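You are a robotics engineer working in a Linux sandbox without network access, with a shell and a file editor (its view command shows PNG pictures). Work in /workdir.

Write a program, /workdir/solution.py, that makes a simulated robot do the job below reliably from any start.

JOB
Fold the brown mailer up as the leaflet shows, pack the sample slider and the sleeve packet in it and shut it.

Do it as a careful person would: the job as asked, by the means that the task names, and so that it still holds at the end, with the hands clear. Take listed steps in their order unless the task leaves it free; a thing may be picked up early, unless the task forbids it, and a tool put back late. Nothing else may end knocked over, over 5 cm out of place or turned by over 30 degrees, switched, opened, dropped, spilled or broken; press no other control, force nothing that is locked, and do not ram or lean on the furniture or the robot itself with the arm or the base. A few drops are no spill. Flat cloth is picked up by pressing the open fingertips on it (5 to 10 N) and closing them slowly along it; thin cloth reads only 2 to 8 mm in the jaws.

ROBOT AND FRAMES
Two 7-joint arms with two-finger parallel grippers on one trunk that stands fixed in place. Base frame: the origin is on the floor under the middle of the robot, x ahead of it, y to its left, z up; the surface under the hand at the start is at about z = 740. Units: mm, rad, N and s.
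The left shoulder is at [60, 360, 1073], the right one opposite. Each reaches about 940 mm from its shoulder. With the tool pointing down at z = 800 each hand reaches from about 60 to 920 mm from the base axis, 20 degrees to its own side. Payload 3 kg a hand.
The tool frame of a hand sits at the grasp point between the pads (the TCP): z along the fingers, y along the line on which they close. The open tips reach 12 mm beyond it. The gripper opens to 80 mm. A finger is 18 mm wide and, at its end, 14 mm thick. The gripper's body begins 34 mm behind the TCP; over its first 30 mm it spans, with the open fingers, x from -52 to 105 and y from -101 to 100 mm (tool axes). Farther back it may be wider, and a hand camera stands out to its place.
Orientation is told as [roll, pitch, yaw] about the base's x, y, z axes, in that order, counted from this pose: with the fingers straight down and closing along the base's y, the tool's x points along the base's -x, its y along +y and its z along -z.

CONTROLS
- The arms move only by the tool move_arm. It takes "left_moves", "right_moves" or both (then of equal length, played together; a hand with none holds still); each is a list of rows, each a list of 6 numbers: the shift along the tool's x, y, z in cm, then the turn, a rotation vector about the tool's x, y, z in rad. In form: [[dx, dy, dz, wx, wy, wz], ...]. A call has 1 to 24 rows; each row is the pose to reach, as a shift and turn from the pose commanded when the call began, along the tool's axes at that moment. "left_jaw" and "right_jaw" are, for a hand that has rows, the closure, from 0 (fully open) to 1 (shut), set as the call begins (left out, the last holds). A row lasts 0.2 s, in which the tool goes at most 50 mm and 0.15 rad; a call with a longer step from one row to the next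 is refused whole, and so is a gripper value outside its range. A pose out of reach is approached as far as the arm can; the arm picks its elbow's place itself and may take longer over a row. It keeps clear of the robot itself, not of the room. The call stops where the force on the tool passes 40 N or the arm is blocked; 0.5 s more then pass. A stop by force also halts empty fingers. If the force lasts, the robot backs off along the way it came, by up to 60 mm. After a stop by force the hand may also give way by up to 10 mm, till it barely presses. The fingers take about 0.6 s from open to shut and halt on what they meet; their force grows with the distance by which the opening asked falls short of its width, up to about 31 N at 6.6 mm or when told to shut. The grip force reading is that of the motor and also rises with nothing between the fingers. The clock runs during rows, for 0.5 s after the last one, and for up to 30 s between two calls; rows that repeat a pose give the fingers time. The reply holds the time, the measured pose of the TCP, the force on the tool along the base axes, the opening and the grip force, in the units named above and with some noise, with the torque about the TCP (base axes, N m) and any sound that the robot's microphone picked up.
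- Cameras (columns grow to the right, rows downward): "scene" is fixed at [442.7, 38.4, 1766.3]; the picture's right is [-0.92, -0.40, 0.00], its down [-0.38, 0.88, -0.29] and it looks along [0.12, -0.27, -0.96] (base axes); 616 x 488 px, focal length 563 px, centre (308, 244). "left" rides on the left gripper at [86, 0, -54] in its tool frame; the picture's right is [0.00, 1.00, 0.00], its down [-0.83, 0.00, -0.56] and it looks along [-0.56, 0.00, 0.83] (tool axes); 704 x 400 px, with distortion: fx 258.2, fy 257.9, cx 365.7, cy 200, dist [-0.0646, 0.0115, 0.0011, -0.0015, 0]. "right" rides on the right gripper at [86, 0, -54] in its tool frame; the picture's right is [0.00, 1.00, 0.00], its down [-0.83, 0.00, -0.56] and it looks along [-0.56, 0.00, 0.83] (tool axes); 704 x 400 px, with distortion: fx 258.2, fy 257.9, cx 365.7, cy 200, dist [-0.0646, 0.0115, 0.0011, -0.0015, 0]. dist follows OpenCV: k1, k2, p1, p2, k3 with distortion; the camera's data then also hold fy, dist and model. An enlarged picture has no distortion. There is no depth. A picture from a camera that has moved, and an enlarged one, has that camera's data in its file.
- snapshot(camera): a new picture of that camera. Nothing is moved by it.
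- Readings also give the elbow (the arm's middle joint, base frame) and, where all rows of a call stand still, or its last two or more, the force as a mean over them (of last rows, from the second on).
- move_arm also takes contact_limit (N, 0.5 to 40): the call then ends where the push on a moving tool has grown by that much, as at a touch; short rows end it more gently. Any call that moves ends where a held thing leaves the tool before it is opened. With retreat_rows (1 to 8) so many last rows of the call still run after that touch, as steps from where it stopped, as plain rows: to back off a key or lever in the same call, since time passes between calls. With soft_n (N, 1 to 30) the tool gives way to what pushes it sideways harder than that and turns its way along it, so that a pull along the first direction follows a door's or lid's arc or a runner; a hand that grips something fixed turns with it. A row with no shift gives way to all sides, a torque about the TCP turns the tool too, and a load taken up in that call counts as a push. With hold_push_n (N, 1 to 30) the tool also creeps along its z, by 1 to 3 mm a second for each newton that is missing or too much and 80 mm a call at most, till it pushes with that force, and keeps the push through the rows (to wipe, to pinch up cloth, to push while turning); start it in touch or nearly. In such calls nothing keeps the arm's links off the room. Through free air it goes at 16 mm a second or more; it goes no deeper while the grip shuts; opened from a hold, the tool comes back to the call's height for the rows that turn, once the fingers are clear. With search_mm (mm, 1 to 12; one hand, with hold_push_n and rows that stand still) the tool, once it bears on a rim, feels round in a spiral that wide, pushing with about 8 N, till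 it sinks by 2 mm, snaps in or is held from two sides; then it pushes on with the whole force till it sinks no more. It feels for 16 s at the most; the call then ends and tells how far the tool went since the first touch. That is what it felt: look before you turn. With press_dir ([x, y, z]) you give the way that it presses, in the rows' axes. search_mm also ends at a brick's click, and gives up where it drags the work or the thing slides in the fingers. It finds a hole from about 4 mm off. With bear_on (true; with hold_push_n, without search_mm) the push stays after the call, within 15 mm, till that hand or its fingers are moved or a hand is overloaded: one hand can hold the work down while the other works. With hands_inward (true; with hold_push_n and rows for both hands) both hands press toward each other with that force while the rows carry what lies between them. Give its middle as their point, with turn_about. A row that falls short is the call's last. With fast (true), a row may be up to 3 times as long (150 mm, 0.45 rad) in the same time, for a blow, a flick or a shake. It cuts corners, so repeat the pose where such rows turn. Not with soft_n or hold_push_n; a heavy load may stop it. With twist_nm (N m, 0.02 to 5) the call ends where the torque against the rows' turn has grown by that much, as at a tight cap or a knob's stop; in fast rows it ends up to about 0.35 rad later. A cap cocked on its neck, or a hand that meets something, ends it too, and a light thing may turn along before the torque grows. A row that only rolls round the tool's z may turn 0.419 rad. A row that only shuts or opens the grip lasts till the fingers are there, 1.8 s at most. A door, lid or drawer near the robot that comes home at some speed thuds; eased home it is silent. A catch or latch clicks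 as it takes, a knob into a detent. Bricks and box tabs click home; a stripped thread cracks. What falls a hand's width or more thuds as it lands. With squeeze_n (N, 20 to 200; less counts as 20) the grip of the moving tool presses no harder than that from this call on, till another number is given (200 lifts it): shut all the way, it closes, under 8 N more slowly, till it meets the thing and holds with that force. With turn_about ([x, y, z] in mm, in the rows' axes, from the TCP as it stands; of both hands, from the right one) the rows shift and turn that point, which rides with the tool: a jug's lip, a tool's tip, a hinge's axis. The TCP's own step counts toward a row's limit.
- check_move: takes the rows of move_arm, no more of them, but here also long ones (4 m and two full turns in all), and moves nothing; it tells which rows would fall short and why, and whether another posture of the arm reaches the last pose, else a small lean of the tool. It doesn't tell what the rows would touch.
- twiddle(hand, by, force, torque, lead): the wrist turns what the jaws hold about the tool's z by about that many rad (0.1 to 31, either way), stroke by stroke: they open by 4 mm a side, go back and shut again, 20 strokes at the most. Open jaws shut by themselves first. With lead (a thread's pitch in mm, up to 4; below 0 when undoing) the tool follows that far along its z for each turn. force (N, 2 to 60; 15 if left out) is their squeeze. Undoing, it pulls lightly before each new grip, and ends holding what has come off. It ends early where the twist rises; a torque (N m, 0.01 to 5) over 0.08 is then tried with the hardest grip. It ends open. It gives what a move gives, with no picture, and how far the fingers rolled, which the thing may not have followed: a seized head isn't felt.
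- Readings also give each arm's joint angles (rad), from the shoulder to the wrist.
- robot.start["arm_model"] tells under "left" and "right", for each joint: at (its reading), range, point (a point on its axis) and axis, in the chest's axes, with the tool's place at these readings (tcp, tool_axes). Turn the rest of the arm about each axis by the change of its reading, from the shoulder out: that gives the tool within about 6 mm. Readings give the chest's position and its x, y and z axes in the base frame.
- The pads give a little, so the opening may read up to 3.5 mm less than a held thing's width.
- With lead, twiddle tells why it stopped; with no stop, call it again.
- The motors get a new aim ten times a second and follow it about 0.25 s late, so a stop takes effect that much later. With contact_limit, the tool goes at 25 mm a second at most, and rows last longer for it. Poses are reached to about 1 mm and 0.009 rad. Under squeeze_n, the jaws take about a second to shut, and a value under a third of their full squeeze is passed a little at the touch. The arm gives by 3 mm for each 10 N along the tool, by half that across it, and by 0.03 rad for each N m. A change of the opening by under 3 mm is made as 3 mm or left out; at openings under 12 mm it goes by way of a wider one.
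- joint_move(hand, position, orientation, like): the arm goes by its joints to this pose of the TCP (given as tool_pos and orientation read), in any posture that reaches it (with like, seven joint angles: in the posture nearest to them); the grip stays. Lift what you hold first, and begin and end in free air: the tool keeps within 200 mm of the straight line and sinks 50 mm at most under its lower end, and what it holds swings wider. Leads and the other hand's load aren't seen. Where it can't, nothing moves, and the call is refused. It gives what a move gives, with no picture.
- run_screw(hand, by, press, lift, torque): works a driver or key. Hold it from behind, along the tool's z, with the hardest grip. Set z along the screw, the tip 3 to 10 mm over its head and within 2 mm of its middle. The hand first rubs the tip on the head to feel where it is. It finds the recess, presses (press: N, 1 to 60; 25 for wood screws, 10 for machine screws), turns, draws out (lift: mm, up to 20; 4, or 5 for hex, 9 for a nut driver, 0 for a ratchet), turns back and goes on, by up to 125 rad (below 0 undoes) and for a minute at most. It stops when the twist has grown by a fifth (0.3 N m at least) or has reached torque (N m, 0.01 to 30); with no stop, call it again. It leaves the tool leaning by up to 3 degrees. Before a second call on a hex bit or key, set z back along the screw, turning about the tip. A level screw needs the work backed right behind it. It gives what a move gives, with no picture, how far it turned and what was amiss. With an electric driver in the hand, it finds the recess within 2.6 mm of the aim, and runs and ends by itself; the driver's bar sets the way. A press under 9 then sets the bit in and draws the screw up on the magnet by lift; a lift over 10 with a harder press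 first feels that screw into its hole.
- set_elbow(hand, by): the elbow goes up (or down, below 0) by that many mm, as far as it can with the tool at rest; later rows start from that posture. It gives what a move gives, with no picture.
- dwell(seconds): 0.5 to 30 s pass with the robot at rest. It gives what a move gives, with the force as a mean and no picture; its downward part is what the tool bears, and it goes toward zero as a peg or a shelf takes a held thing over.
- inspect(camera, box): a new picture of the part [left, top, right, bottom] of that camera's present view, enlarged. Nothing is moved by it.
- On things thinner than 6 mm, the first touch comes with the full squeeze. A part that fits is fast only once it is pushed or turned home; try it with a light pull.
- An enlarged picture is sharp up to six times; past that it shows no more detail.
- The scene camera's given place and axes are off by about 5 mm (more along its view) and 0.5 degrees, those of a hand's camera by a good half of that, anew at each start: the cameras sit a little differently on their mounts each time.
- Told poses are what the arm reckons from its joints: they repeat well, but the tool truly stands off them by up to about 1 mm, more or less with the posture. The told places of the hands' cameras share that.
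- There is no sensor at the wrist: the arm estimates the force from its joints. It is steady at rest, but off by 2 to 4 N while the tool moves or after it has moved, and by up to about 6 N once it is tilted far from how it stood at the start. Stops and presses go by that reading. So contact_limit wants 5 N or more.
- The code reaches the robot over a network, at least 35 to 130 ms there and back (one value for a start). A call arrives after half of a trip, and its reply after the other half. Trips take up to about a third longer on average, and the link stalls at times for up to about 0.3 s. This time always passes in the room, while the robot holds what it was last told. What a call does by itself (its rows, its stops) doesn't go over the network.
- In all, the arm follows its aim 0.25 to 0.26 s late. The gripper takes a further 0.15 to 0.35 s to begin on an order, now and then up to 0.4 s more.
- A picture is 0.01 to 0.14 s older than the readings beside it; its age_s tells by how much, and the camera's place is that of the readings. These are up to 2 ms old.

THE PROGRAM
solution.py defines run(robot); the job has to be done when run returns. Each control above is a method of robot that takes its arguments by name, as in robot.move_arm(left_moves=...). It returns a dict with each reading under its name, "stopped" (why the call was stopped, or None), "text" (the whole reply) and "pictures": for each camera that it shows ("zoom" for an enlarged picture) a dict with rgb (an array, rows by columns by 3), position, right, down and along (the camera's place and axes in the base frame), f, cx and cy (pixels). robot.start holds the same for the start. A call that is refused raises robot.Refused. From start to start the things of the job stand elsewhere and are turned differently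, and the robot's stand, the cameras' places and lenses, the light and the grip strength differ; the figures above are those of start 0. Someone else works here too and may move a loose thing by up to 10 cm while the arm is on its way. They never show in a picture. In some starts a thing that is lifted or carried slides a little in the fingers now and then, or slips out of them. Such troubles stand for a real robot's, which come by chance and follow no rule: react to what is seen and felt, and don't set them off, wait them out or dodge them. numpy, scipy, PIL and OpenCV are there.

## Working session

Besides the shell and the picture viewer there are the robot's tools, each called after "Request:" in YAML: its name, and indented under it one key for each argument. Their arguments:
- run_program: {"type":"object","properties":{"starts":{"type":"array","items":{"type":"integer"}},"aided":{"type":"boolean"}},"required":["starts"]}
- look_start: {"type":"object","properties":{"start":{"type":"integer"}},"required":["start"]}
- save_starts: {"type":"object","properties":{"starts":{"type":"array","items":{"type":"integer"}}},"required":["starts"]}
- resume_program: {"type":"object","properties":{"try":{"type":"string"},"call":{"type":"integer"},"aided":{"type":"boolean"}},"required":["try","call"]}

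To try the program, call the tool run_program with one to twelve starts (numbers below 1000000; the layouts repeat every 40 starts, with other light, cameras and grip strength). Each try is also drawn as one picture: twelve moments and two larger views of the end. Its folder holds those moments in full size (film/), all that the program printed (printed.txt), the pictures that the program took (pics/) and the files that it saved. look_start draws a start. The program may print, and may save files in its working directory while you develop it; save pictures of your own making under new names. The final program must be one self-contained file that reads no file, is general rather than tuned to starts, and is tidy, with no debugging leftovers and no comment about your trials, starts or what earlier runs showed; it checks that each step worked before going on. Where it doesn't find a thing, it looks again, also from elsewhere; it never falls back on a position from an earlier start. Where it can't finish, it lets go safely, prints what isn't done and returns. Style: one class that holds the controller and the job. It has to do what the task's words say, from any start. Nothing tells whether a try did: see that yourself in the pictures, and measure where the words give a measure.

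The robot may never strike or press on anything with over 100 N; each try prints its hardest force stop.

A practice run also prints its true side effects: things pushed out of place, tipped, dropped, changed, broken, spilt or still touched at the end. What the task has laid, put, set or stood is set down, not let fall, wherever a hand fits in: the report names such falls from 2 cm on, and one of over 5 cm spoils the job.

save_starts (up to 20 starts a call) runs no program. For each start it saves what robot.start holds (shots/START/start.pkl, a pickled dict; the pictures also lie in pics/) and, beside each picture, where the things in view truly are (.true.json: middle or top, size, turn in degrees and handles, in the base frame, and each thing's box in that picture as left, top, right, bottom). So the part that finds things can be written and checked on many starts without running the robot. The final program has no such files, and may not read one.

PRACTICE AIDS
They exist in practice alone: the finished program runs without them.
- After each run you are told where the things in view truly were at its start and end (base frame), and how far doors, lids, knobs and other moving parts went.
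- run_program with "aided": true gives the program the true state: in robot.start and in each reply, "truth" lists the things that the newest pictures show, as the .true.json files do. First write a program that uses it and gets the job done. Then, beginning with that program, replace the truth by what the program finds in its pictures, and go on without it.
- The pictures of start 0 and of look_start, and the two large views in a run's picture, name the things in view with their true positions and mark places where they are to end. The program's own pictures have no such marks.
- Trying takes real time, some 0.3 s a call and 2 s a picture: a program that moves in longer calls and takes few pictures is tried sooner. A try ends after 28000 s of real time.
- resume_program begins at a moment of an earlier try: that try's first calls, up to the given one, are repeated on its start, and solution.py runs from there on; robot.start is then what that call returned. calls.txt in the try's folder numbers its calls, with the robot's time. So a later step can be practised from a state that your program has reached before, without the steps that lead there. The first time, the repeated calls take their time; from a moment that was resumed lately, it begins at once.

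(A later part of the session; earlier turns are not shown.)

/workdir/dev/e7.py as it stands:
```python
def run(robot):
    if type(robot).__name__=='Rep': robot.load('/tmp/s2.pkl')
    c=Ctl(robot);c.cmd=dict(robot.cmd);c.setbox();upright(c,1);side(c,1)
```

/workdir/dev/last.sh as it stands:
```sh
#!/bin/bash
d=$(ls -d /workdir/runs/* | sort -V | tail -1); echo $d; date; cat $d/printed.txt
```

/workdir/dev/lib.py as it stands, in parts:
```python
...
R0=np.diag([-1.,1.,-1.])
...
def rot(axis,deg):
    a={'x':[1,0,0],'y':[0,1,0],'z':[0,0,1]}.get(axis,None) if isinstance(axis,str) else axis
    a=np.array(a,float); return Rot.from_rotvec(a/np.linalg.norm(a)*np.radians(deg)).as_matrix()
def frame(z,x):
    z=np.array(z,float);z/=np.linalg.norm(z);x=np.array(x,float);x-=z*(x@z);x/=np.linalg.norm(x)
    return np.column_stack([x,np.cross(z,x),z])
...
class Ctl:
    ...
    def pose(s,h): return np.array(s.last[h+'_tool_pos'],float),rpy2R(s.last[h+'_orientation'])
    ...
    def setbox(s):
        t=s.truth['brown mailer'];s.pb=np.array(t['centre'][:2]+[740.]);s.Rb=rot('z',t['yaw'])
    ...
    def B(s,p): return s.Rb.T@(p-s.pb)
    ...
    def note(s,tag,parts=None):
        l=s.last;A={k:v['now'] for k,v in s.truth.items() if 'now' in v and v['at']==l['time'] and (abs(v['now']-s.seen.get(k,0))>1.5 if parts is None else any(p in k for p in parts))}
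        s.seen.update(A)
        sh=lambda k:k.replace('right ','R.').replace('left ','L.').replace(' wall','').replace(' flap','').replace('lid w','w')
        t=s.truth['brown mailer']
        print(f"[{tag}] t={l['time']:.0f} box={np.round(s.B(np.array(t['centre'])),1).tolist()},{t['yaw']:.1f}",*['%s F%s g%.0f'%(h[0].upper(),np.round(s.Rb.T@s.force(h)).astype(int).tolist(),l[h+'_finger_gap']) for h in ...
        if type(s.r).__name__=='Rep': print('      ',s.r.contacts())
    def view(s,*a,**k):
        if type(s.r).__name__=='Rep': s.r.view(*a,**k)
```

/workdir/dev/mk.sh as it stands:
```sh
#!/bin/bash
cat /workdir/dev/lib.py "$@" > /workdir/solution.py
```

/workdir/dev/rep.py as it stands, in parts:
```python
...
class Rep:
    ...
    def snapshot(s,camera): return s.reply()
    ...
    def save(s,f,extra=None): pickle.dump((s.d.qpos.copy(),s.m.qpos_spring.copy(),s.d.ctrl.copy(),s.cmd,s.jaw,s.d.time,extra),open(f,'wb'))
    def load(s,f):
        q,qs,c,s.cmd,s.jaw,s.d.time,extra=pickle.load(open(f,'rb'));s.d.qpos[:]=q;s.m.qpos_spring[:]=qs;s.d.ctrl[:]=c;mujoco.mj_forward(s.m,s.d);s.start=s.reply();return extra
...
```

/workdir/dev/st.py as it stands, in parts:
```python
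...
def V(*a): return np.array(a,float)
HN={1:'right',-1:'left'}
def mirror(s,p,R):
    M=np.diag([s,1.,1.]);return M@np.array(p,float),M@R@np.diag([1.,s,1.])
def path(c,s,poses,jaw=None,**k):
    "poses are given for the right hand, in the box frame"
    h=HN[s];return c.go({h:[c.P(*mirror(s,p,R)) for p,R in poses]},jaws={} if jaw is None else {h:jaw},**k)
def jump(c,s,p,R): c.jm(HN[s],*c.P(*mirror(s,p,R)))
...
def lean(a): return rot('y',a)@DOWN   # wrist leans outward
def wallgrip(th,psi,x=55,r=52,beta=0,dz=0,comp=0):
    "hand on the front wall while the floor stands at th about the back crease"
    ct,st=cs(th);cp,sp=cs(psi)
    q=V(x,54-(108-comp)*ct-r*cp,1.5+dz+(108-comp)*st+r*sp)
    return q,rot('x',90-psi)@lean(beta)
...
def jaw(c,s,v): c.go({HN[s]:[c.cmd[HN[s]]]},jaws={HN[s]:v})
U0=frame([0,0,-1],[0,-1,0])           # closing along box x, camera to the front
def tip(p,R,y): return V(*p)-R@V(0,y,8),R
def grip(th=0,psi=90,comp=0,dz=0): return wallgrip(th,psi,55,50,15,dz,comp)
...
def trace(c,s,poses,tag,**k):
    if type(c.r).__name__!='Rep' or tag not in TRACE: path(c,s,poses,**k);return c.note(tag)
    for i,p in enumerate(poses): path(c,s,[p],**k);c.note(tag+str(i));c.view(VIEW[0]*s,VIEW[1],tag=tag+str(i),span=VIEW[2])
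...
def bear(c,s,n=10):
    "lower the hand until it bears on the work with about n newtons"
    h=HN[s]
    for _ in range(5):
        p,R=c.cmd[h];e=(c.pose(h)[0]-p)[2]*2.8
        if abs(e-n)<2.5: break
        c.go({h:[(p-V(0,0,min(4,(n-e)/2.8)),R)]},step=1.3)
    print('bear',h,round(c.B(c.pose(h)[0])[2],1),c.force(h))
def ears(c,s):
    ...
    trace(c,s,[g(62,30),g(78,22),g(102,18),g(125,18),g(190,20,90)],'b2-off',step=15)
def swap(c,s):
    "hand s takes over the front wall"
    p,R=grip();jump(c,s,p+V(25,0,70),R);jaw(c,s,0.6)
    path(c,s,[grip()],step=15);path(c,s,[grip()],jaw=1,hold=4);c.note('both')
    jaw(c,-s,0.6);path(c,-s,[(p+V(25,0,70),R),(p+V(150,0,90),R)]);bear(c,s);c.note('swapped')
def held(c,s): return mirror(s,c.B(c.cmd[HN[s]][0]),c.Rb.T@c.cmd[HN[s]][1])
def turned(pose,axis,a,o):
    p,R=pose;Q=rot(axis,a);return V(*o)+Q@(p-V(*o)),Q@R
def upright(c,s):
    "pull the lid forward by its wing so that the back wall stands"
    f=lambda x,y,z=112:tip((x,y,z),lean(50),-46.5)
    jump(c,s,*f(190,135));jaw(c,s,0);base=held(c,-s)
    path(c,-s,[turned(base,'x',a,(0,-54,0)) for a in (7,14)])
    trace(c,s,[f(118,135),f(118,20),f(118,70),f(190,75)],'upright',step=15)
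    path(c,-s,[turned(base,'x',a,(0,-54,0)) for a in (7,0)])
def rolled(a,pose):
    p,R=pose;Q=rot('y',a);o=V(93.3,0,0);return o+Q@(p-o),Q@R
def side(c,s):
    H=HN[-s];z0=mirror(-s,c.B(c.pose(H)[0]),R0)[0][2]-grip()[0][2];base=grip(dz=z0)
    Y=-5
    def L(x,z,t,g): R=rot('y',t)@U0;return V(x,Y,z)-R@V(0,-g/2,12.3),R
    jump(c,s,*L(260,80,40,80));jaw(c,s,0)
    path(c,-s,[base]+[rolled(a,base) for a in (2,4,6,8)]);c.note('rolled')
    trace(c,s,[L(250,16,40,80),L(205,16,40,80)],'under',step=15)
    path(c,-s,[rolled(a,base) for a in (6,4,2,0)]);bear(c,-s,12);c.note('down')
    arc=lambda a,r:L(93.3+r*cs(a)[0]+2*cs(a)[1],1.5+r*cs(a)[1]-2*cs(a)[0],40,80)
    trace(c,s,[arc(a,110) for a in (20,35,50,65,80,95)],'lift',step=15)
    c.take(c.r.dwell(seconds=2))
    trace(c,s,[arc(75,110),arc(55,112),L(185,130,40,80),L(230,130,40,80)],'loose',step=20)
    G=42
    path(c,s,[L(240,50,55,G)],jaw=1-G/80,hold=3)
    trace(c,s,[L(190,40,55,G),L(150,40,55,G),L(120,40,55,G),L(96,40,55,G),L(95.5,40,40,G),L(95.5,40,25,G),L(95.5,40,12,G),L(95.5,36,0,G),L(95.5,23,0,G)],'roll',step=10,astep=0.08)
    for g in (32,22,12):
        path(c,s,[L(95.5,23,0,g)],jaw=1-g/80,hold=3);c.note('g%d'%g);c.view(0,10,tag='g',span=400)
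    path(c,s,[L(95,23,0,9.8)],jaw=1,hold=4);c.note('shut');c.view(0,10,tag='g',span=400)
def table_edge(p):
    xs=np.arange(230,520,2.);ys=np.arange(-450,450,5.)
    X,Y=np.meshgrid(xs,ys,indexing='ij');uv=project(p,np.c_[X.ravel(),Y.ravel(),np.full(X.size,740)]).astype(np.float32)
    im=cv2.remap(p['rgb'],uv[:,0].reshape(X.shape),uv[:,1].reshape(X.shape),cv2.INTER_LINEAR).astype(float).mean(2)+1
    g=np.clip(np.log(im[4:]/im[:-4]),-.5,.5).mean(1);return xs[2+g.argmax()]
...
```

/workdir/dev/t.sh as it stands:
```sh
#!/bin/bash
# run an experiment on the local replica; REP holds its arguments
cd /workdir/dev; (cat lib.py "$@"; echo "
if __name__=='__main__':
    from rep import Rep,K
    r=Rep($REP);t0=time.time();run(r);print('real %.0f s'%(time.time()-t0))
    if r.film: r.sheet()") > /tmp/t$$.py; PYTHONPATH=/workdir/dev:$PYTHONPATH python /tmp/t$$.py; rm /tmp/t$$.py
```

Request:
resume_program:
  try: "runs/023_start6"
  call: 44
  aided: true

```text
start 6: the program ran to its end; ended at 230 s after 58 calls; force stops 0; side effects: sample box front is still touched; picture: runs/029_start6/film.png
truly, at the start (base frame, mm): brown mailer middle [496.0, 14.0, 741.0], turned 90.0 degrees; sample slider middle [631.0, 370.0, 749.0], turned -123.0 degrees; brown mailer inside top [492.0, 14.0, 743.0], turned 90.0 degrees; sleeve packet middle [674.0, -159.0, 749.0], turned -146.0 degrees; brown mailer left front ear middle [580.0, -100.0, 741.0], turned to -0.0 degrees (shut 90.0, open 0.0); brown mailer left wall top middle [496.0, -146.0, 741.0], turned to 0.0 degrees (shut 90.0, open 0.0); brown mailer left inner wall middle [496.0, -180.0, 741.0], turned to 0.0 degrees (shut 90.0, open 0.0); brown mailer left outer wall middle [496.0,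 -111.0, 741.0], turned to -0.0 degrees (shut 90.0, open 0.0); brown mailer front wall middle [581.0, 14.0, 741.0], turned to 0.0 degrees (shut 90.0, open 0.0); brown mailer left back ear middle [412.0, -100.0, 741.0], turned to 0.0 degrees (shut 90.0, open 0.0); brown mailer right inner wall middle [496.0, 208.0, 741.0], turned to 0.0 degrees (shut 90.0, open 0.0); brown mailer right wall top middle [496.0, 174.0, 741.0], turned to 0.0 degrees (shut 90.0, open 0.0); brown mailer right front ear middle [580.0, 128.0, 741.0], turned to -0.0 degrees (shut 90.0, open 0.0); brown mailer right outer wall middle [496.0, 139.0, 741.0], turned to -0.0 degrees (shut 90.0, open 0.0); brown mailer back wall middle [410.0, 14.0, 741.0], turned to -0.0 degrees (shut 90.0, open 0.0); brown mailer right back ear middle [412.0, 128.0, 741.0], turned to -0.0 degrees (shut 90.0, open 0.0)
truly, at the end (base frame, mm): brown mailer middle [422.0, 0.0, 741.0], turned -90.0 degrees; sample slider middle [631.0, 370.0, 749.0], turned -123.0 degrees; brown mailer inside top [426.0, 0.0, 743.0], turned -90.0 degrees; sleeve packet middle [674.0, -159.0, 749.0], turned -146.0 degrees; brown mailer front wall middle [367.0, 0.0, 773.0], turned to 89.6 degrees (shut 90.0, open 0.0); brown mailer left outer wall middle [421.0, 125.0, 742.0], turned to 0.1 degrees (shut 90.0, open 0.0); brown mailer left back ear middle [463.0, 90.0, 778.0], turned to 90.3 degrees (shut 90.0, open 0.0); brown mailer right inner wall middle [422.0, -194.0, 742.0], turned to -0.0 degrees (shut 90.0, open 0.0); brown mailer right wall top middle [422.0, -160.0, 742.0], turned to 0.1 degrees (shut 90.0, open 0.0); brown mailer left wall top middle [421.0, 160.0, 742.0], turned to 0.2 degrees (shut 90.0, open 0.0);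 brown mailer back wall middle [487.0, 0.0, 771.0], turned to 69.6 degrees (shut 90.0, open 0.0); brown mailer right outer wall middle [422.0, -125.0, 742.0], turned to 0.1 degrees (shut 90.0, open 0.0); brown mailer right front ear middle [391.0, -89.0, 772.0], turned to 91.5 degrees (shut 90.0, open 0.0); brown mailer right lid wing middle [517.0, -105.0, 850.0], turned to -0.6 degrees (shut 90.0, open 0.0); brown mailer left inner wall middle [421.0, 194.0, 742.0], turned to -0.0 degrees (shut 90.0, open 0.0); brown mailer right back ear middle [464.0, -89.0, 778.0], turned to 91.3 degrees (shut 90.0, open 0.0)
truly, parts that move: brown mailer left front ear turns from 90 (shut) to 0 (open) degrees: -0 at the start, -0 to 159.4 on the way, 91.1 at the end; brown mailer left wall top turns from 90 (shut) to 0 (open) degrees: 0 at the start, 0 to 0.3 on the way, 0.2 at the end; brown mailer left inner wall turns from 90 (shut) to 0 (open) degrees: 0 at the start, 0 to 0 on the way, -0 at the end; brown mailer left outer wall turns from 90 (shut) to 0 (open) degrees: -0 at the start, -0 to 0.6 on the way, 0.1 at the end; brown mailer front wall turns from 90 (shut) to 0 (open) degrees: 0 at the start, -3.8 to 89.9 on the way, 89.6 at the end; brown mailer left back ear turns from 90 (shut) to 0 (open) degrees: 0 at the start, 0 to 160.5 on the way, 90.3 at the end; brown mailer right inner wall turns from 90 (shut) to 0 (open) degrees: 0 at the start, 0 to 0 on the way, -0 at the end; brown mailer right wall top turns from 90 (shut) to 0 (open) degrees: 0 at the start, 0 to 0.1 on the way, 0.1 at the end
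press left [-4.7  4.4 21.3]
[at] t=81 box=[0.0, 0.0, 1.0],-90.0 L F[-4, -4, 22] g80 R F[0, 1, -1] g80 
[lifted] t=85 box=[1.0, 1.0, 1.0],-90.0 L F[-2, -1, 20] g80 R F[2, -3, -4] g80 front=62
[pinch] t=89 box=[1.0, 1.0, 1.0],-90.0 L F[-2, 0, 20] g80 R F[-1, 1, 1] g3 front=54
press left [ 0.2 -1.3 15.4]
[up] t=99 box=[1.0, 1.0, 1.0],-90.0 L F[0, -1, 17] g20 R F[-1, 1, 5] g3 front=89
[112] t=103 box=[2.0, 76.0, 53.0],-89.0 L F[-1, 4, 13] g20 R F[-3, 2, 12] g3 front=-3 back=108
[145] t=107 box=[3.0, 96.0, 39.0],-90.0 L F[1, 1, 1] g20 R F[0, 8, 11] g3 R.outer=-2 back=138 lid=2
bear right 53.0 [ 1.5 -3.7 11. ]
[back] t=122 box=[2.0, 1.0, 1.0],-90.0 L F[0, 0, 3] g20 R F[4, 1, 11] g3 R.outer=0 front=89 back=69 lid=0
[f] t=134 box=[2.0, 1.0, 1.0],-90.0 L F[-2, 1, 2] g80 R F[2, 0, 7] g3 L.front ear=159
[f-off] t=141 box=[1.0, -0.0, 1.0],-90.0 L F[1, 0, 1] g80 R F[5, -2, 17] g3 L.front ear=91
[b1] t=151 box=[1.0, -0.0, 2.0],-90.0 L F[1, -1, 4] g30 R F[-1, 0, 7] g3 back=79 L.back ear=32
[b2] t=162 box=[2.0, 1.0, 1.0],-90.0 L F[-1, -1, 0] g80 R F[1, 2, 2] g3 back=71 L.back ear=160
[b2-off] t=169 box=[2.0, 1.0, 2.0],-90.0 L F[1, 0, 1] g80 R F[0, 2, 6] g3 back=67
[both] t=177 box=[2.0, -0.0, 2.0],-90.0 L F[0, 0, 4] g3 R F[-1, 3, 5] g3 L.back ear=90
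bear left 51.5 [ 0.  -2.2  7.9]
[swapped] t=182 box=[1.0, 1.0, 2.0],-90.0 L F[2, 0, 8] g3 R F[-1, 1, -2] g32 
[f] t=196 box=[1.0, 1.0, 1.0],-90.0 L F[-2, 0, 11] g3 R F[0, 2, 0] g80 R.front ear=159 back=69
[f-off] t=202 box=[1.0, 1.0, 2.0],-90.0 L F[-1, -1, 10] g3 R F[0, 2, -2] g80 R.front ear=92
[b1] t=212 box=[1.0, -0.0, 1.0],-90.0 L F[0, -4, 14] g3 R F[-1, 1, -3] g30 R.back ear=34 back=79
[b2] t=223 box=[0.0, 1.0, 1.0],-89.0 L F[0, 0, 7] g3 R F[0, -1, -2] g80 R.back ear=160 back=72
[b2-off] t=230 box=[1.0, 1.0, 2.0],-90.0 L F[0, 0, 6] g3 R F[-2, 0, -2] g80 back=70
```

```bash
cd /workdir; tail -1 runs/029_start6/calls.txt; cat > dev/e8.py <<'E'
def run(robot):
    c=Ctl(robot);c.setbox();c.cmd['left']=(c.cmd['left'][0]-V(0,0,2),c.cmd['left'][1]);upright(c,1);side(c,1)
    print(c.last['text'][-200:])
    jaw(c,1,0.6);path(c,1,[(V(90,-5,110),U0),(V(200,-5,150),U0)]);c.note('left it')
    for k in('left','right'): robot.snapshot(camera=k)
    robot.inspect(camera='scene',box=[200,130,460,400])
E
dev/mk.sh dev/st.py dev/e8.py
```

```text
102 229.8 s move_arm
```

Request:
resume_program:
  try: "runs/029_start6"
  call: 102
  aided: true

```text
start 6: the program ran to its end; ended at 280 s after 27 calls; force stops 0; side effects: sample box front is still touched; picture: runs/030_start6/film.png
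truly, at the start (base frame, mm): brown mailer middle [496.0, 14.0, 741.0], turned 90.0 degrees; sample slider middle [631.0, 370.0, 749.0], turned -123.0 degrees; brown mailer inside top [492.0, 14.0, 743.0], turned 90.0 degrees; sleeve packet middle [674.0, -159.0, 749.0], turned -146.0 degrees; brown mailer left front ear middle [580.0, -100.0, 741.0], turned to -0.0 degrees (shut 90.0, open 0.0); brown mailer left wall top middle [496.0, -146.0, 741.0], turned to 0.0 degrees (shut 90.0, open 0.0); brown mailer left inner wall middle [496.0, -180.0, 741.0], turned to 0.0 degrees (shut 90.0, open 0.0); brown mailer left outer wall middle [496.0, -111.0, 741.0], turned to -0.0 degrees (shut 90.0, open 0.0); brown mailer front wall middle [581.0, 14.0, 741.0], turned to 0.0 degrees (shut 90.0, open 0.0); brown mailer left back ear middle [412.0, -100.0, 741.0], turned to 0.0 degrees (shut 90.0, open 0.0); brown mailer right inner wall middle [496.0, 208.0, 741.0], turned to 0.0 degrees (shut 90.0, open 0.0); brown mailer right wall top middle [496.0, 174.0, 741.0], turned to 0.0 degrees (shut 90.0, open 0.0); brown mailer right front ear middle [580.0, 128.0, 741.0], turned to -0.0 degrees (shut 90.0, open 0.0); brown mailer right outer wall middle [496.0, 139.0, 741.0], turned to -0.0 degrees (shut 90.0, open 0.0); brown mailer back wall middle [410.0, 14.0, 741.0], turned to -0.0 degrees (shut 90.0, open 0.0); brown mailer right back ear middle [412.0, 128.0, 741.0], turned to -0.0 degrees (shut 90.0, open 0.0)
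truly, at the end (base frame, mm): brown mailer middle [424.0, -2.0, 742.0], turned -90.0 degrees; sample slider middle [631.0, 370.0, 749.0], turned -123.0 degrees; brown mailer inside top [428.0, -2.0, 743.0], turned -90.0 degrees; sleeve packet middle [674.0, -159.0, 749.0], turned -146.0 degrees; brown mailer left front ear middle [393.0, 88.0, 772.0], turned to 91.0 degrees (shut 90.0, open 0.0); brown mailer front wall middle [369.0, -2.0, 773.0], turned to 89.0 degrees (shut 90.0, open 0.0); brown mailer left back ear middle [461.0, 88.0, 776.0], turned to 90.2 degrees (shut 90.0, open 0.0); brown mailer left outer wall middle [424.0, 123.0, 742.0], turned to 0.5 degrees (shut 90.0, open 0.0); brown mailer right wall top middle [424.0, -134.0, 795.0], turned to 34.5 degrees (shut 90.0, open 0.0); brown mailer right inner wall middle [424.0, -107.0, 812.0], turned to 68.3 degrees (shut 90.0, open 0.0); brown mailer left wall top middle [424.0, 158.0, 742.0], turned to 0.2 degrees (shut 90.0, open 0.0); brown mailer right lid wing middle [499.0, -106.0, 856.0], turned to 6.4 degrees (shut 90.0, open 0.0); brown mailer back wall middle [484.0, -2.0, 773.0], turned to 78.0 degrees (shut 90.0, open 0.0); brown mailer right front ear middle [393.0, -92.0, 773.0], turned to 90.0 degrees (shut 90.0, open 0.0); brown mailer right outer wall middle [424.0, -115.0, 767.0], turned to 51.4 degrees (shut 90.0, open 0.0); brown mailer left inner wall middle [424.0, 192.0, 742.0], turned to -0.0 degrees (shut 90.0, open 0.0)
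truly, parts that move: brown mailer left front ear turns from 90 (shut) to 0 (open) degrees: -0 at the start, -0 to 159.7 on the way, 91 at the end; brown mailer left wall top turns from 90 (shut) to 0 (open) degrees: 0 at the start, 0 to 0.3 on the way, 0.2 at the end; brown mailer left inner wall turns from 90 (shut) to 0 (open) degrees: 0 at the start, 0 to 0 on the way, -0 at the end; brown mailer left outer wall turns from 90 (shut) to 0 (open) degrees: -0 at the start, -0 to 7.5 on the way, 0.5 at the end; brown mailer front wall turns from 90 (shut) to 0 (open) degrees: 0 at the start, -4.7 to 89.9 on the way, 89 at the end; brown mailer left back ear turns from 90 (shut) to 0 (open) degrees: 0 at the start, 0 to 160.5 on the way, 90.2 at the end; brown mailer right inner wall turns from 90 (shut) to 0 (open) degrees: 0 at the start, 0 to 123 on the way, 68.3 at the end; brown mailer right wall top turns from 90 (shut) to 0 (open) degrees: 0 at the start, 0 to 67 on the way, 34.5 at the end
[upright] t=240 box=[1.0, -0.0, 2.0],-90.0 L F[1, 0, 4] g3 R F[0, 5, -2] g80 L.front ear=91 front=75 L.back ear=90 back=78 R.front ear=92 R.wing=6 R.back ear=91
[rolled] t=246 box=[1.0, -0.0, 14.0],-90.0 L F[1, -1, 1] g3 R F[0, 4, -2] g80 front=89 L.outer=8 back=76
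[under] t=248 box=[1.0, -0.0, 14.0],-90.0 L F[2, -1, 2] g3 R F[1, 5, -1] g80 
bear left 50.0 [-3.2  1.3 16. ]
[down] t=251 box=[2.0, -0.0, 2.0],-90.0 L F[-1, -3, 16] g3 R F[0, 4, -2] g80 L.outer=1 R.inner=4 R.wall top=5 R.outer=10
[lift] t=254 box=[2.0, 1.0, 2.0],-90.0 L F[1, -2, 16] g3 R F[0, 3, 0] g80 R.inner=6 R.wall top=7 R.outer=90
[loose] t=260 box=[3.0, -0.0, 1.0],-90.0 L F[-2, -4, 19] g3 R F[0, 4, 0] g80 R.inner=1 R.wall top=1
[roll] t=270 box=[1.0, 2.0, 1.0],-90.0 L F[0, 1, 7] g3 R F[3, 1, 2] g42 R.inner=84 R.wall top=58 R.back ear=94
  NOTE ['stopped in row 4 (right hand): the held thing left the tool; the commanded pose is now the measured one']
[g32] t=271 box=[1.0, 2.0, 2.0],-90.0 L F[-1, -1, 2] g3 R F[2, 1, 0] g31 R.inner=99 R.wall top=54 R.back ear=92
[g22] t=273 box=[1.0, 2.0, 2.0],-90.0 L F[-2, -1, 2] g3 R F[2, -1, 2] g24 R.inner=109 R.wall top=52 R.back ear=89
[g12] t=274 box=[2.0, 2.0, 2.0],-90.0 L F[1, -2, 4] g3 R F[-1, 1, 3] g15 R.inner=118 R.front ear=90
[shut] t=276 box=[1.0, 2.0, 2.0],-90.0 L F[-3, -2, 3] g3 R F[3, 2, 0] g9 R.inner=123 R.wall top=56
ght joints allow a turn about the tool's z of: [0.698, -5.061]
chest position: [-0.1, -0.2, 1072.9]
chest axes: [[1.0, 0.0, 0.0], [0.0, 1.0, 0.0], [0.0, 0.0, 1.0]]
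stops so far: 1, the hardest at 40 N
[left it] t=279 box=[2.0, 2.0, 2.0],-90.0 L F[1, -2, 2] g3 R F[1, 1, 0] g32 R.inner=68 R.wall top=34 back=78 R.outer=51
```

```bash
cd /workdir; python - <<'E'
s=open('dev/st.py').read()
a=s.index('def swap');b=s.index('def held')
s=s[:a]+'''def deep(psi): return wallgrip(0,psi,76,29.5,0)
def swap(c,s,pose):
    "hand s takes over the front wall"
    p,R=pose;jump(c,s,p+V(15,0,80),R);jaw(c,s,0.8)
    path(c,s,[(p+V(0,0,55),R),pose],step=15);path(c,s,[pose],jaw=1,hold=4);c.note('both')
    p,R=held(c,-s);jaw(c,-s,0.8);path(c,-s,[(p+V(0,0,60),R),(p+V(150,0,110),R)]);bear(c,s);c.note('swapped')
def pitch(c,s,a,**k):
    "turn the held front wall inward by a degrees"
    base=held(c,s);n=int(np.ceil(abs(a)/4));path(c,s,[turned(base,'x',-a*i/n,(0,-54,0)) for i in range(1,n+1)],**k)
'''+s[b:]
a=s.index('def upright');b=s.index('def rolled')
s=s[:a]+'''def upright(c,s):
    "pull the lid forward by its wing so that the back wall stands"
    f=lambda x,y,z=112:tip((x,y,z),lean(50),-46.5)
    jump(c,s,*f(190,135));jaw(c,s,0);pitch(c,-s,-6)
    trace(c,s,[f(118,135),f(118,25)],'upright',step=15)
    pitch(c,-s,13.5);c.note('clamped')
    trace(c,s,[f(118,70),f(190,75)],'let go',step=15)
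'''+s[b:]
s=s.replace("H=HN[-s];z0=mirror(-s,c.B(c.pose(H)[0]),R0)[0][2]-grip()[0][2];base=grip(dz=z0)","H=HN[-s];base=mirror(-s,c.B(c.pose(H)[0]),R0)[0],held(c,-s)[1]")
s=s.replace("    G=42\n","def rollover(c,s):\n    G=42;jump(c,s,*L(240,130,40,80))\n").replace("    Y=-5\n    def L(x,z,t,g): R=rot('y',t)@U0;return V(x,Y,z)-R@V(0,-g/2,12.3),R\n","").replace("def side(c,s):","def L(x,z,t,g): R=rot('y',t)@U0;return V(x,-5,z)-R@V(0,-g/2,12.3),R\ndef side(c,s):")
open('dev/st.py','w').write(s)
E
cat > dev/e6.py <<'E'
def run(robot):
    if type(robot).__name__=='Rep': robot.load('/tmp/s1.pkl')
    c=Ctl(robot);c.cmd=dict(robot.cmd);c.setbox();ears(c,-1);pitch(c,1,-5);swap(c,-1,deep(85));ears(c,1)
    if type(robot).__name__=='Rep': robot.save('/tmp/s2.pkl')
E
sed -i 's/upright(c,1);side(c,1)/upright(c,1);side(c,1);rollover(c,1)/' dev/e7.py
export REP="k=K*1.1,mu=0.45,pad=0.8"; dev/t.sh st.py e6.py | cut -c1-200 | tail -n +11; dev/t.sh st.py e7.py | cut -c1-200
```

```text
[both] t=91 box=[0.3, 0.1, 1.5],-90.0 L F[0, 0, 0] g3 R F[0, -1, 8] g3 front=85
       
bear left 31.0 [ 0.26191898 -0.01885164  9.53661521]
[swapped] t=95 box=[0.3, 0.1, 1.5],-90.0 L F[0, 0, 10] g3 R F[0, 0, 0] g16 
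       
[f] t=103 box=[0.3, 0.1, 1.5],-90.1 L F[0, 0, 9] g3 R F[1, 1, 0] g80 R.front ear=155
       R.shanka|R.front ear 4.8, R.tipa|R.front ear 2.0
[f-off] t=109 box=[0.6, -0.5, 1.5],-90.4 L F[0, 0, 9] g3 R F[0, 0, 0] g80 R.front ear=89
       R.tipa|R.front ear 3.7, R.shanka|R.front ear 3.4
[b1] t=116 box=[0.7, -0.5, 1.5],-90.4 L F[0, 0, 9] g3 R F[0, 0, 0] g30 back=76 R.back ear=37
       R.shankb|R.back ear 0.7, R.tipb|R.back ear 1.8
[b2] t=123 box=[-0.4, 1.4, 1.5],-89.3 L F[0, 1, 9] g3 R F[2, -2, 1] g80 back=67 R.back ear=155
       R.shanka|R.back ear 3.7, R.tipa|R.back ear 3.2, R.cam|front 2.2
[b2-off] t=129 box=[-0.4, 1.0, 1.5],-89.5 L F[0, 1, 10] g3 R F[0, 0, 0] g80 R.back ear=89
       R.cam|front 1.5, R.tipa|R.back ear 1.9
real 10 s
[upright] t=135 box=[1.0, -1.9, 3.2],-90.6 L F[0, -1, 10] g3 R F[0, 2, 0] g80 front=80 back=92 lid=16 R.front ear=89 R.back ear=89 R.wing=22 L.front ear=91 L.back ear=90
       R.shankb|R.lid wing 0.4, R.tipb|R.lid wing 1.6, floor|R.back ear 1.1, floor|L.back ear 1.0, L.palm|lid 0.5
[clamped] t=137 box=[0.9, -1.7, 1.5],-90.6 L F[0, 0, 9] g3 R F[1, 1, 1] g80 front=91 back=85 lid=11 R.wing=51
       floor|R.back ear 0.7, floor|L.back ear 0.6, R.tipb|R.lid wing 2.3, L.palm|lid 2.1, L.palm|L.lid wing 0.4, L.palm|L.back ear 3.7
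[let go] t=139 box=[0.9, -1.6, 1.5],-90.5 L F[0, 0, 9] g3 R F[0, 0, 0] g80 lid=8 R.wing=24
       R.tipb|R.lid wing 1.6, L.palm|L.back ear 4.6
[rolled] t=142 box=[0.0, -1.5, 14.5],-90.3 L F[1, 1, 2] g3 R F[0, 0, 0] g80 L.outer=8
       L.palm|L.back ear 4.7
[under] t=144 box=[0.0, -1.6, 14.2],-90.3 L F[1, 0, 2] g3 R F[0, 0, 0] g80 
       L.palm|L.back ear 1.8
bear left 31.1 [-0.52936259 -0.43324663 11.96459814]
[down] t=147 box=[1.1, -1.5, 1.5],-90.3 L F[0, -1, 12] g3 R F[0, 0, 0] g80 R.outer=12 R.wall top=4 R.inner=2 L.outer=5
       L.palm|L.back ear 4.7, R.shankb|R.inner 0.7
[lift] t=150 box=[1.0, -1.6, 2.0],-90.3 L F[0, 0, 12] g3 R F[5, 1, 1] g80 lid=-12 R.outer=85 R.wall top=14 R.inner=8 R.wing=100
       L.palm|L.back ear 6.0, R.shankb|R.inner 0.6, R.tipb|R.inner 5.7, R.inner|R.lid wing 4.5, R.outer|R.front ear 0.3
[loose] t=155 box=[1.1, -1.6, 1.5],-90.3 L F[0, -1, 12] g3 R F[0, 0, 0] g80 lid=-8 R.outer=44 R.wall top=7 R.wing=54
       R.outer|R.front ear 0.3, R.inner|R.lid wing 3.5, L.palm|L.back ear 5.5, R.tipb|R.inner 5.0
[roll] t=165 box=[-2.4, 0.3, 1.5],-88.7 L F[-5, -2, 12] g3 R F[1, -2, 3] g42 back=84 R.outer=88 R.wall top=77 R.inner=69 R.wing=134 L.outer=1
       L.palm|L.back ear 13.4, R.outer|R.front ear 24.5, R.inner|R.lid wing 6.3, R.outer|R.back ear 5.5, R.palm|R.lid wing 2.1, R.block|R.lid wing 4.3, R.inner|R.back ear 1.9
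[g32] t=167 box=[-2.0, 0.8, 1.5],-88.4 L F[-3, -1, 12] g3 R F[-1, -2, 1] g32 lid=-12 R.inner=79 R.wing=125 L.back ear=92
       R.outer|R.front ear 0.3, R.block|R.lid wing 4.5, R.outer|R.back ear 1.6, R.inner|R.back ear 3.2, L.palm|L.back ear 10.0, R.tipa|R.inner 2.0, R.wall top|R.back ear 1.9, R.tipb|R.outer 3.9
[g22] t=168 box=[-1.9, 1.0, 1.5],-88.3 L F[-2, -1, 12] g3 R F[-1, -2, 0] g22 R.inner=89 R.wing=117
       R.outer|R.front ear 0.3, R.block|R.lid wing 3.8, R.outer|R.back ear 1.7, L.palm|L.back ear 9.5, R.tipb|R.outer 5.0, R.tipa|R.inner 2.3, R.wall top|R.back ear 3.7, R.inner|R.front ear 0.5, R.inn
[g12] t=169 box=[-1.9, 1.1, 1.5],-88.3 L F[-2, -1, 12] g3 R F[-2, -2, -1] g12 R.outer=90 R.wall top=79 R.inner=100 R.wing=107
       R.outer|R.front ear 0.3, R.block|R.lid wing 2.6, R.outer|R.back ear 1.0, L.palm|L.back ear 9.2, R.tipb|R.outer 5.4, R.tipa|R.inner 2.7, R.wall top|R.back ear 4.7, R.inner|R.front ear 2.6, R.inn
[shut] t=171 box=[-1.3, 1.0, 1.5],-88.6 L F[-1, 0, 12] g3 R F[-3, -3, -1] g9 R.wing=109
       R.outer|R.front ear 1.1, R.inner|R.front ear 13.5, R.block|R.lid wing 2.8, R.wall top|R.back ear 3.1, R.inner|R.back ear 8.1, L.palm|L.back ear 8.2, R.outer|R.back ear 1.0
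real 7 s
```

```bash
cd /workdir; python - <<'E'
s=open('dev/st.py').read()
a=s.index('def upright');b=s.index('def rolled')
s=s[:a]+'''def upright(c,s):
    "pull the lid forward by its wing so that the back wall stands"
    f=lambda x,y,z=84:tip((x,y,z),rot('y',72)@frame([0,0,-1],[-1,0,0]),40)
    jump(c,s,*f(190,105));jaw(c,s,0)
    trace(c,s,[f(107,105),f(107,43)],'upright',step=12)
    pitch(c,-s,7.5);c.note('clamped')
    trace(c,s,[f(107,75),f(122,100,110),f(122,145,115),f(122,120,115),f(190,120,115)],'let go',step=15)
'''+s[b:]
s=s.replace("return V(x,-5,z)-R@V(0,-g/2,12.3),R","return V(x,-12,z)-R@V(0,-g/2,12.3),R")
open('dev/st.py','w').write(s)
E
export REP="k=K*1.1,mu=0.45,pad=0.8"; dev/t.sh st.py e7.py | cut -c1-200
```

```text
[upright] t=134 box=[0.6, -1.2, 1.5],-90.2 L F[0, 0, 10] g3 R F[1, 1, 0] g80 front=85 back=92 lid=4 R.front ear=89 R.back ear=89 R.wing=15 L.front ear=91 L.back ear=90
       R.shanka|R.lid wing 0.3, R.tipa|R.lid wing 1.7, floor|R.back ear 1.0, floor|L.back ear 0.9
[clamped] t=135 box=[0.7, -1.3, 1.5],-90.3 L F[0, 0, 9] g3 R F[0, 2, 1] g80 front=92 lid=-2 R.wing=23
       floor|R.back ear 0.5, floor|L.back ear 0.5, R.tipa|R.lid wing 2.4, L.palm|lid 2.0
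[let go] t=139 box=[0.6, -1.1, 1.5],-90.2 L F[0, 0, 9] g3 R F[0, 0, 0] g80 back=90 lid=-6 R.wing=-8
       L.palm|lid 0.5, R.tipa|R.lid wing 1.1, L.palm|L.back ear 6.0, R.tipb|R.lid wing 1.0
[rolled] t=143 box=[-0.3, -1.2, 14.3],-90.2 L F[1, 0, 2] g3 R F[0, 0, 0] g80 L.outer=8
       L.palm|L.back ear 3.1
[under] t=145 box=[-0.3, -1.2, 14.0],-90.2 L F[1, 0, 2] g3 R F[0, 0, 0] g80 
       L.palm|L.back ear 1.0
bear left 31.1 [-0.25376708 -0.04066172 10.09107472]
[down] t=147 box=[0.7, -1.2, 1.5],-90.2 L F[0, 0, 10] g3 R F[0, 0, 0] g80 R.outer=12 R.wall top=3 R.inner=2 L.outer=5
       L.palm|L.back ear 3.3, R.shankb|R.inner 0.7
[lift] t=150 box=[0.7, -1.1, 1.5],-90.2 L F[0, 0, 10] g3 R F[1, 0, 0] g80 R.outer=81 R.wall top=19 R.inner=15
       L.palm|L.back ear 3.4, R.shankb|R.inner 0.6, R.tipb|R.inner 0.9, R.outer|R.front ear 0.3, R.outer|R.back ear 0.3
[loose] t=155 box=[0.8, -1.1, 1.5],-90.2 L F[0, 0, 10] g3 R F[0, 0, 0] g80 R.outer=41 R.wall top=7 R.inner=8
       R.outer|R.front ear 0.3, R.outer|R.back ear 0.3, L.palm|L.back ear 3.6, R.tipb|R.inner 1.1
[roll] t=165 box=[0.5, -1.1, 1.5],-90.2 L F[-1, 0, 10] g3 R F[4, 0, 4] g42 R.outer=88 R.wall top=77 R.inner=66 L.back ear=87
       L.palm|L.back ear 4.2, R.tipa|R.inner 5.2, R.outer|R.front ear 3.2, R.outer|R.back ear 3.7, R.tipb|R.outer 2.9, R.palm|L.block 11.1
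[g32] t=166 box=[0.0, -1.1, 1.5],-90.1 L F[-2, 0, 10] g3 R F[0, 0, 2] g32 R.inner=76
       R.outer|R.front ear 0.7, R.outer|R.back ear 0.4, L.palm|L.back ear 3.7, R.tipb|R.outer 9.3, R.tipa|R.inner 1.8, front|R.wall top 4.3
[g22] t=168 box=[-0.3, -1.2, 1.5],-90.1 L F[-3, -1, 10] g3 R F[-1, 1, 2] g22 R.inner=87
       R.outer|R.front ear 0.4, R.outer|R.back ear 0.4, L.palm|L.back ear 4.2, R.tipb|R.outer 9.3, R.tipa|R.inner 2.2, front|R.wall top 2.9, R.inner|R.front ear 1.1, R.inner|R.back ear 0.2
[g12] t=169 box=[-0.6, -1.2, 1.5],-90.0 L F[-4, -1, 10] g3 R F[-2, 1, 1] g12 R.outer=89 R.inner=99
       R.outer|R.front ear 0.3, R.outer|R.back ear 0.3, L.palm|L.back ear 3.9, R.tipb|R.outer 8.6, front|R.wall top 5.0, R.tipa|R.inner 2.5, R.inner|R.front ear 1.3, R.inner|R.back ear 0.8
[shut] t=171 box=[-0.4, -1.1, 1.5],-90.0 L F[-3, -1, 10] g3 R F[-1, 1, 1] g9 R.inner=102
       front|R.wall top 2.7, R.outer|R.front ear 0.8, L.palm|L.back ear 4.3, R.inner|R.front ear 6.7, R.outer|R.back ear 0.8, R.inner|R.back ear 7.4
real 4 s
```

```bash
cd /workdir; grep -E " 16[89]\.| 17[01]\." runs/029_start6/calls.txt; sed -i 's/return V(x,-12,z)/return V(x,0,z)/' dev/st.py; python - <<'E'
s=open('dev/st.py').read()
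s=s.replace("c.note('shut');c.view(0,10,tag='g',span=400)","""c.note('shut')
    pitch(c,-s,-3);c.note('eased')
    path(c,s,[L(95,16,0,9.8)],step=1.3);c.note('pressed')
    path(c,s,[L(95,23,0,9.8)],step=4)
    jaw(c,s,0.7);c.note('opened');path(c,s,[L(95,100,0,9.8),L(200,130,0,9.8)]);c.note('left it')""")
open('dev/st.py','w').write(s)
E
cat > dev/e8.py <<'E'
def run(robot):
    c=Ctl(robot);c.setbox();c.cmd['right']=(c.cmd['right'][0]-V(0,0,2),c.cmd['right'][1])
    pitch(c,1,-5);swap(c,-1,deep(85));ears(c,1);upright(c,1);side(c,1);rollover(c,1)
    for k in('left','right'): robot.snapshot(camera=k)
    robot.inspect(camera='scene',box=[200,130,460,400])
E
dev/mk.sh dev/st.py dev/e8.py
```

```text
81 168.8 s move_arm
82 171.9 s joint_move
```

Request:
resume_program:
  try: "runs/029_start6"
  call: 81
  aided: true

```text
start 6: the program ran to its end; ended at 281 s after 53 calls; force stops 0; side effects: sample box front is still touched; sample box right side is still touched; sample box right inner is still touched; picture: runs/031_start6/film.png
truly, at the start (base frame, mm): brown mailer middle [496.0, 14.0, 741.0], turned 90.0 degrees; sample slider middle [631.0, 370.0, 749.0], turned -123.0 degrees; brown mailer inside top [492.0, 14.0, 743.0], turned 90.0 degrees; sleeve packet middle [674.0, -159.0, 749.0], turned -146.0 degrees; brown mailer left front ear middle [580.0, -100.0, 741.0], turned to -0.0 degrees (shut 90.0, open 0.0); brown mailer left wall top middle [496.0, -146.0, 741.0], turned to 0.0 degrees (shut 90.0, open 0.0); brown mailer left inner wall middle [496.0, -180.0, 741.0], turned to 0.0 degrees (shut 90.0, open 0.0); brown mailer left outer wall middle [496.0, -111.0, 741.0], turned to -0.0 degrees (shut 90.0, open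 0.0); brown mailer front wall middle [581.0, 14.0, 741.0], turned to 0.0 degrees (shut 90.0, open 0.0); brown mailer left back ear middle [412.0, -100.0, 741.0], turned to 0.0 degrees (shut 90.0, open 0.0); brown mailer right inner wall middle [496.0, 208.0, 741.0], turned to 0.0 degrees (shut 90.0, open 0.0); brown mailer right wall top middle [496.0, 174.0, 741.0], turned to 0.0 degrees (shut 90.0, open 0.0); brown mailer right front ear middle [580.0, 128.0, 741.0], turned to -0.0 degrees (shut 90.0, open 0.0); brown mailer right outer wall middle [496.0, 139.0, 741.0], turned to -0.0 degrees (shut 90.0, open 0.0); brown mailer back wall middle [410.0, 14.0, 741.0], turned to -0.0 degrees (shut 90.0, open 0.0); brown mailer right back ear middle [412.0, 128.0, 741.0], turned to -0.0 degrees (shut 90.0, open 0.0)
truly, at the end (base frame, mm): brown mailer middle [425.0, 3.0, 741.0], turned -89.0 degrees; sample slider middle [631.0, 370.0, 749.0], turned -123.0 degrees; brown mailer inside top [429.0, 3.0, 743.0], turned -89.0 degrees; sleeve packet middle [674.0, -159.0, 749.0], turned -146.0 degrees; brown mailer right wall top middle [427.0, -87.0, 805.0], turned to 88.0 degrees (shut 90.0, open 0.0); brown mailer right outer wall middle [427.0, -91.0, 773.0], turned to 90.4 degrees (shut 90.0, open 0.0); brown mailer left front ear middle [393.0, 91.0, 772.0], turned to 91.1 degrees (shut 90.0, open 0.0); brown mailer right inner wall middle [427.0, -62.0, 783.0], turned to 47.1 degrees (shut 90.0, open 0.0); brown mailer right front ear middle [396.0, -87.0, 772.0], turned to 91.2 degrees (shut 90.0, open 0.0); brown mailer right back ear middle [460.0, -86.0, 773.0], turned to 90.4 degrees (shut 90.0, open 0.0); brown mailer front wall middle [371.0, 1.0,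 773.0], turned to 88.9 degrees (shut 90.0, open 0.0); brown mailer left outer wall middle [423.0, 128.0, 742.0], turned to 0.7 degrees (shut 90.0, open 0.0); brown mailer left back ear middle [456.0, 94.0, 773.0], turned to 88.9 degrees (shut 90.0, open 0.0); brown mailer right lid wing middle [491.0, -101.0, 857.0], turned to -1.4 degrees (shut 90.0, open 0.0); brown mailer left wall top middle [422.0, 162.0, 742.0], turned to 0.2 degrees (shut 90.0, open 0.0); brown mailer back wall middle [482.0, 4.0, 773.0], turned to 85.4 degrees (shut 90.0, open 0.0)
truly, parts that move: brown mailer left front ear turns from 90 (shut) to 0 (open) degrees: -0 at the start, -0 to 159.4 on the way, 91.1 at the end; brown mailer left wall top turns from 90 (shut) to 0 (open) degrees: 0 at the start, 0 to 0.3 on the way, 0.2 at the end; brown mailer left inner wall turns from 90 (shut) to 0 (open) degrees: 0 at the start, 0 to 0 on the way, -0 at the end; brown mailer left outer wall turns from 90 (shut) to 0 (open) degrees: -0 at the start, -0 to 8.2 on the way, 0.7 at the end; brown mailer front wall turns from 90 (shut) to 0 (open) degrees: 0 at the start, -3.8 to 91.7 on the way, 88.9 at the end; brown mailer left back ear turns from 90 (shut) to 0 (open) degrees: 0 at the start, 0 to 160.5 on the way, 88.9 at the end; brown mailer right inner wall turns from 90 (shut) to 0 (open) degrees: 0 at the start, 0 to 64.2 on the way, 47.1 at the end; brown mailer right wall top turns from 90 (shut) to 0 (open) degrees: 0 at the start, 0 to 98 on the way, 88 at the end
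, -2] g80 L.outer=8
[under] t=249 box=[0.0, 1.0, 15.0],-90.0 L F[3, 0, 5] g3 R F[1, 3, -2] g80 back=84
bear left 30.6 [-3.7  0.1 12.8]
[down] t=253 box=[1.0, 1.0, 1.0],-90.0 L F[0, -4, 13] g3 R F[0, 4, -3] g80 R.outer=10 R.wall top=4 L.outer=1 R.inner=4
[lift] t=256 box=[1.0, 2.0, 1.0],-90.0 L F[1, 0, 13] g3 R F[0, 3, 0] g80 R.outer=90 R.wall top=7 R.back ear=90 R.inner=6
[loose] t=261 box=[1.0, 2.0, 1.0],-90.0 L F[1, -1, 12] g3 R F[0, 4, -1] g80 R.wall top=1 R.inner=1
  NOTE ['right hand out of reach, approached as far as the arm can: row 1 (row 1: the arm would meet the other arm; short by 1.0 mm and 0.052 rad)']
[roll] t=270 box=[-3.0, 3.0, 1.0],-89.0 L F[-3, 0, 13] g3 R F[1, 2, 1] g42 R.wall top=92 R.inner=12
  NOTE ['right hand out of reach, approached as far as the arm can: row 1 (row 1: the arm would meet the other arm; short by 7.0 mm and 0.105 rad)']
[g32] t=271 box=[-2.0, 3.0, 1.0],-89.0 L F[-3, 0, 12] g3 R F[4, 1, 1] g33 R.inner=19
  NOTE ['right hand out of reach, approached as far as the arm can: row 1 (row 1: the arm would meet the other arm; short by 6.0 mm and 0.105 rad)']
[g22] t=272 box=[-3.0, 3.0, 2.0],-89.0 L F[-6, 0, 12] g3 R F[9, 3, -2] g24 R.wall top=93 R.inner=41
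  NOTE ['right hand out of reach, approached as far as the arm can: row 1 (row 1: the arm would meet the other arm; short by 6.0 mm and 0.105 rad)']
[g12] t=274 box=[-4.0, 4.0, 2.0],-89.0 L F[-8, 0, 13] g3 R F[13, 3, -1] g17 R.inner=63
  NOTE ['right hand out of reach, approached as far as the arm can: row 1 (row 1: the arm would meet the other arm; short by 6.0 mm and 0.105 rad)']
[shut] t=275 box=[-5.0, 4.0, 2.0],-89.0 L F[-8, 0, 13] g3 R F[13, 4, -1] g16 R.wall top=96
[eased] t=276 box=[-5.0, 3.0, 2.0],-89.0 L F[-11, 3, 12] g3 R F[13, 4, -1] g16 front=89
  NOTE ['right hand out of reach, approached as far as the arm can: row 5 (row 5: the arm would meet the other arm; short by 3.0 mm and 0.035 rad)']
[pressed] t=277 box=[-5.0, 3.0, 1.0],-89.0 L F[-9, 2, 12] g3 R F[14, 1, 2] g15 R.wall top=98 back=86
  NOTE ['right hand out of reach, approached as far as the arm can: row 1 (row 1: the arm would meet the other arm; short by 4.0 mm and 0.052 rad)']
[opened] t=280 box=[-4.0, 3.0, 1.0],-89.0 L F[-8, 2, 12] g3 R F[7, 4, 2] g25 R.wall top=88 R.inner=47
  NOTE ['right hand out of reach, approached as far as the arm can: row 1 (row 1: the arm would meet the other arm; short by 18.0 mm and 0.122 rad)']
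[left it] t=280 box=[-4.0, 3.0, 1.0],-89.0 L F[-8, 1, 12] g3 R F[7, 4, 2] g25
```

```bash
cd /workdir; dev/last.sh | head -22 | cut -c1-220; ls runs/031_start6/pics; cat runs/031_start6/calls.txt | sed -n '104,135p' | tr '\n' ';'; python - <<'E'
from PIL import Image
import glob
f=sorted(glob.glob('/workdir/runs/031_start6/pics/*.png'))[-3:]
ims=[Image.open(x).convert('RGB') for x in f];print(f,[i.size for i in ims])
o=Image.new('RGB',(1350,800));o.paste(ims[0],(0,0));o.paste(ims[1],(0,400));o.paste(ims[2].resize((640,660)),(706,0));o.save('/tmp/v.png')
E
```

```text
/workdir/runs/031_start6
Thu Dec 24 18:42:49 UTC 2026
[both] t=177 box=[0.0, 0.0, 1.0],-90.0 L F[2, 1, 2] g3 R F[1, 0, 4] g3 front=85 back=68 L.front ear=91 L.back ear=90
  NOTE ['right hand out of reach, approached as far as the arm can: row 2 (row 2: the arm would meet the other arm; short by 14.0 mm and 0.0 rad)']
bear left 30.9 [-1.8  0.1 11. ]
[swapped] t=182 box=[0.0, 0.0, 2.0],-90.0 L F[0, -2, 11] g3 R F[0, 2, -2] g16 
[f] t=193 box=[-1.0, 2.0, 1.0],-89.0 L F[0, 0, 8] g3 R F[0, 1, -1] g80 R.front ear=158
[f-off] t=200 box=[0.0, 1.0, 2.0],-90.0 L F[1, 0, 8] g3 R F[0, 1, -1] g80 R.front ear=91
[b1] t=210 box=[0.0, 1.0, 2.0],-90.0 L F[2, 0, 8] g3 R F[0, 3, -1] g30 R.back ear=33
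  NOTE ['right hand out of reach, approached as far as the arm can: row 17 (row 17: the arm would meet the other arm; short by 5.0 mm and 0.0 rad)']
[b2] t=221 box=[0.0, 1.0, 1.0],-90.0 L F[3, 0, 8] g3 R F[1, 0, -1] g80 back=91 R.back ear=92
[b2-off] t=229 box=[0.0, 1.0, 2.0],-90.0 L F[2, -1, 9] g3 R F[0, 1, -2] g80 back=74 R.back ear=73
[upright] t=237 box=[1.0, -1.0, 3.0],-91.0 L F[3, 0, 8] g3 R F[-1, 8, -2] g80 R.wing=9
[clamped] t=238 box=[2.0, -2.0, 2.0],-92.0 L F[0, -3, 11] g3 R F[-1, 8, -2] g80 front=92
[let go] t=242 box=[0.0, 1.0, 1.0],-90.0 L F[-1, -1, 12] g3 R F[0, 7, 0] g80 back=86 R.wing=-1
[rolled] t=247 box=[0.0, 1.0, 15.0],-90.0 L F[2, -1, 5] g3 R F[0, 4, -2] g80 L.outer=8
[under] t=249 box=[0.0, 1.0, 15.0],-90.0 L F[3, 0, 5] g3 R F[1, 3, -2] g80 back=84
bear left 30.6 [-3.7  0.1 12.8]
[down] t=253 box=[1.0, 1.0, 1.0],-90.0 L F[0, -4, 13] g3 R F[0, 4, -3] g80 R.outer=10 R.wall top=4 L.outer=1 R.inner=4
[lift] t=256 box=[1.0, 2.0, 1.0],-90.0 L F[1, 0, 13] g3 R F[0, 3, 0] g80 R.outer=90 R.wall top=7 R.back ear=90 R.inner=6
[loose] t=261 box=[1.0, 2.0, 1.0],-90.0 L F[1, -1, 12] g3 R F[0, 4, -1] g80 R.wall top=1 R.inner=1
  NOTE ['right hand out of reach, approached as far as the arm can: row 1 (row 1: the arm would meet the other arm; short by 1.0 mm and 0.052 rad)']
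168_left.json
168_left.png
169_right.json
169_right.png
170_zoom.json
170_zoom.png
104 232.8 s joint_move;105 233.6 s move_arm;106 236.8 s move_arm;107 237.8 s move_arm;108 241.8 s move_arm;109 244.6 s joint_move;110 245.4 s move_arm;111 247.0 s move_arm;112 249.2 s move_arm;113 250.6 s move_arm;114 251.8 s move_arm;115 252.6 s move_arm;116 255.6 s move_arm;117 258.2 s dwell;118 260.8 s move_arm;119 261.7 s joint_move;120 263.5 s move_arm;121 268.9 s move_arm;122 269.7 s move_arm;123 271.0 s move_arm;124 272.3 s move_arm;125 273.6 s move_arm;126 274.9 s move_arm;127 275.7 s move_arm;128 277.3 s move_arm;129 278.1 s move_arm;130 279.5 s move_arm;131 280.3 s move_arm;132 280.4 s snapshot;133 280.5 s snapshot;134 280.6 s inspect;['/workdir/runs/031_start6/pics/168_left.png', '/workdir/runs/031_start6/pics/169_right.png', '/workdir/runs/031_start6/pics/170_zoom.png'] [(704, 400), (704, 400), (616, 488)]
```

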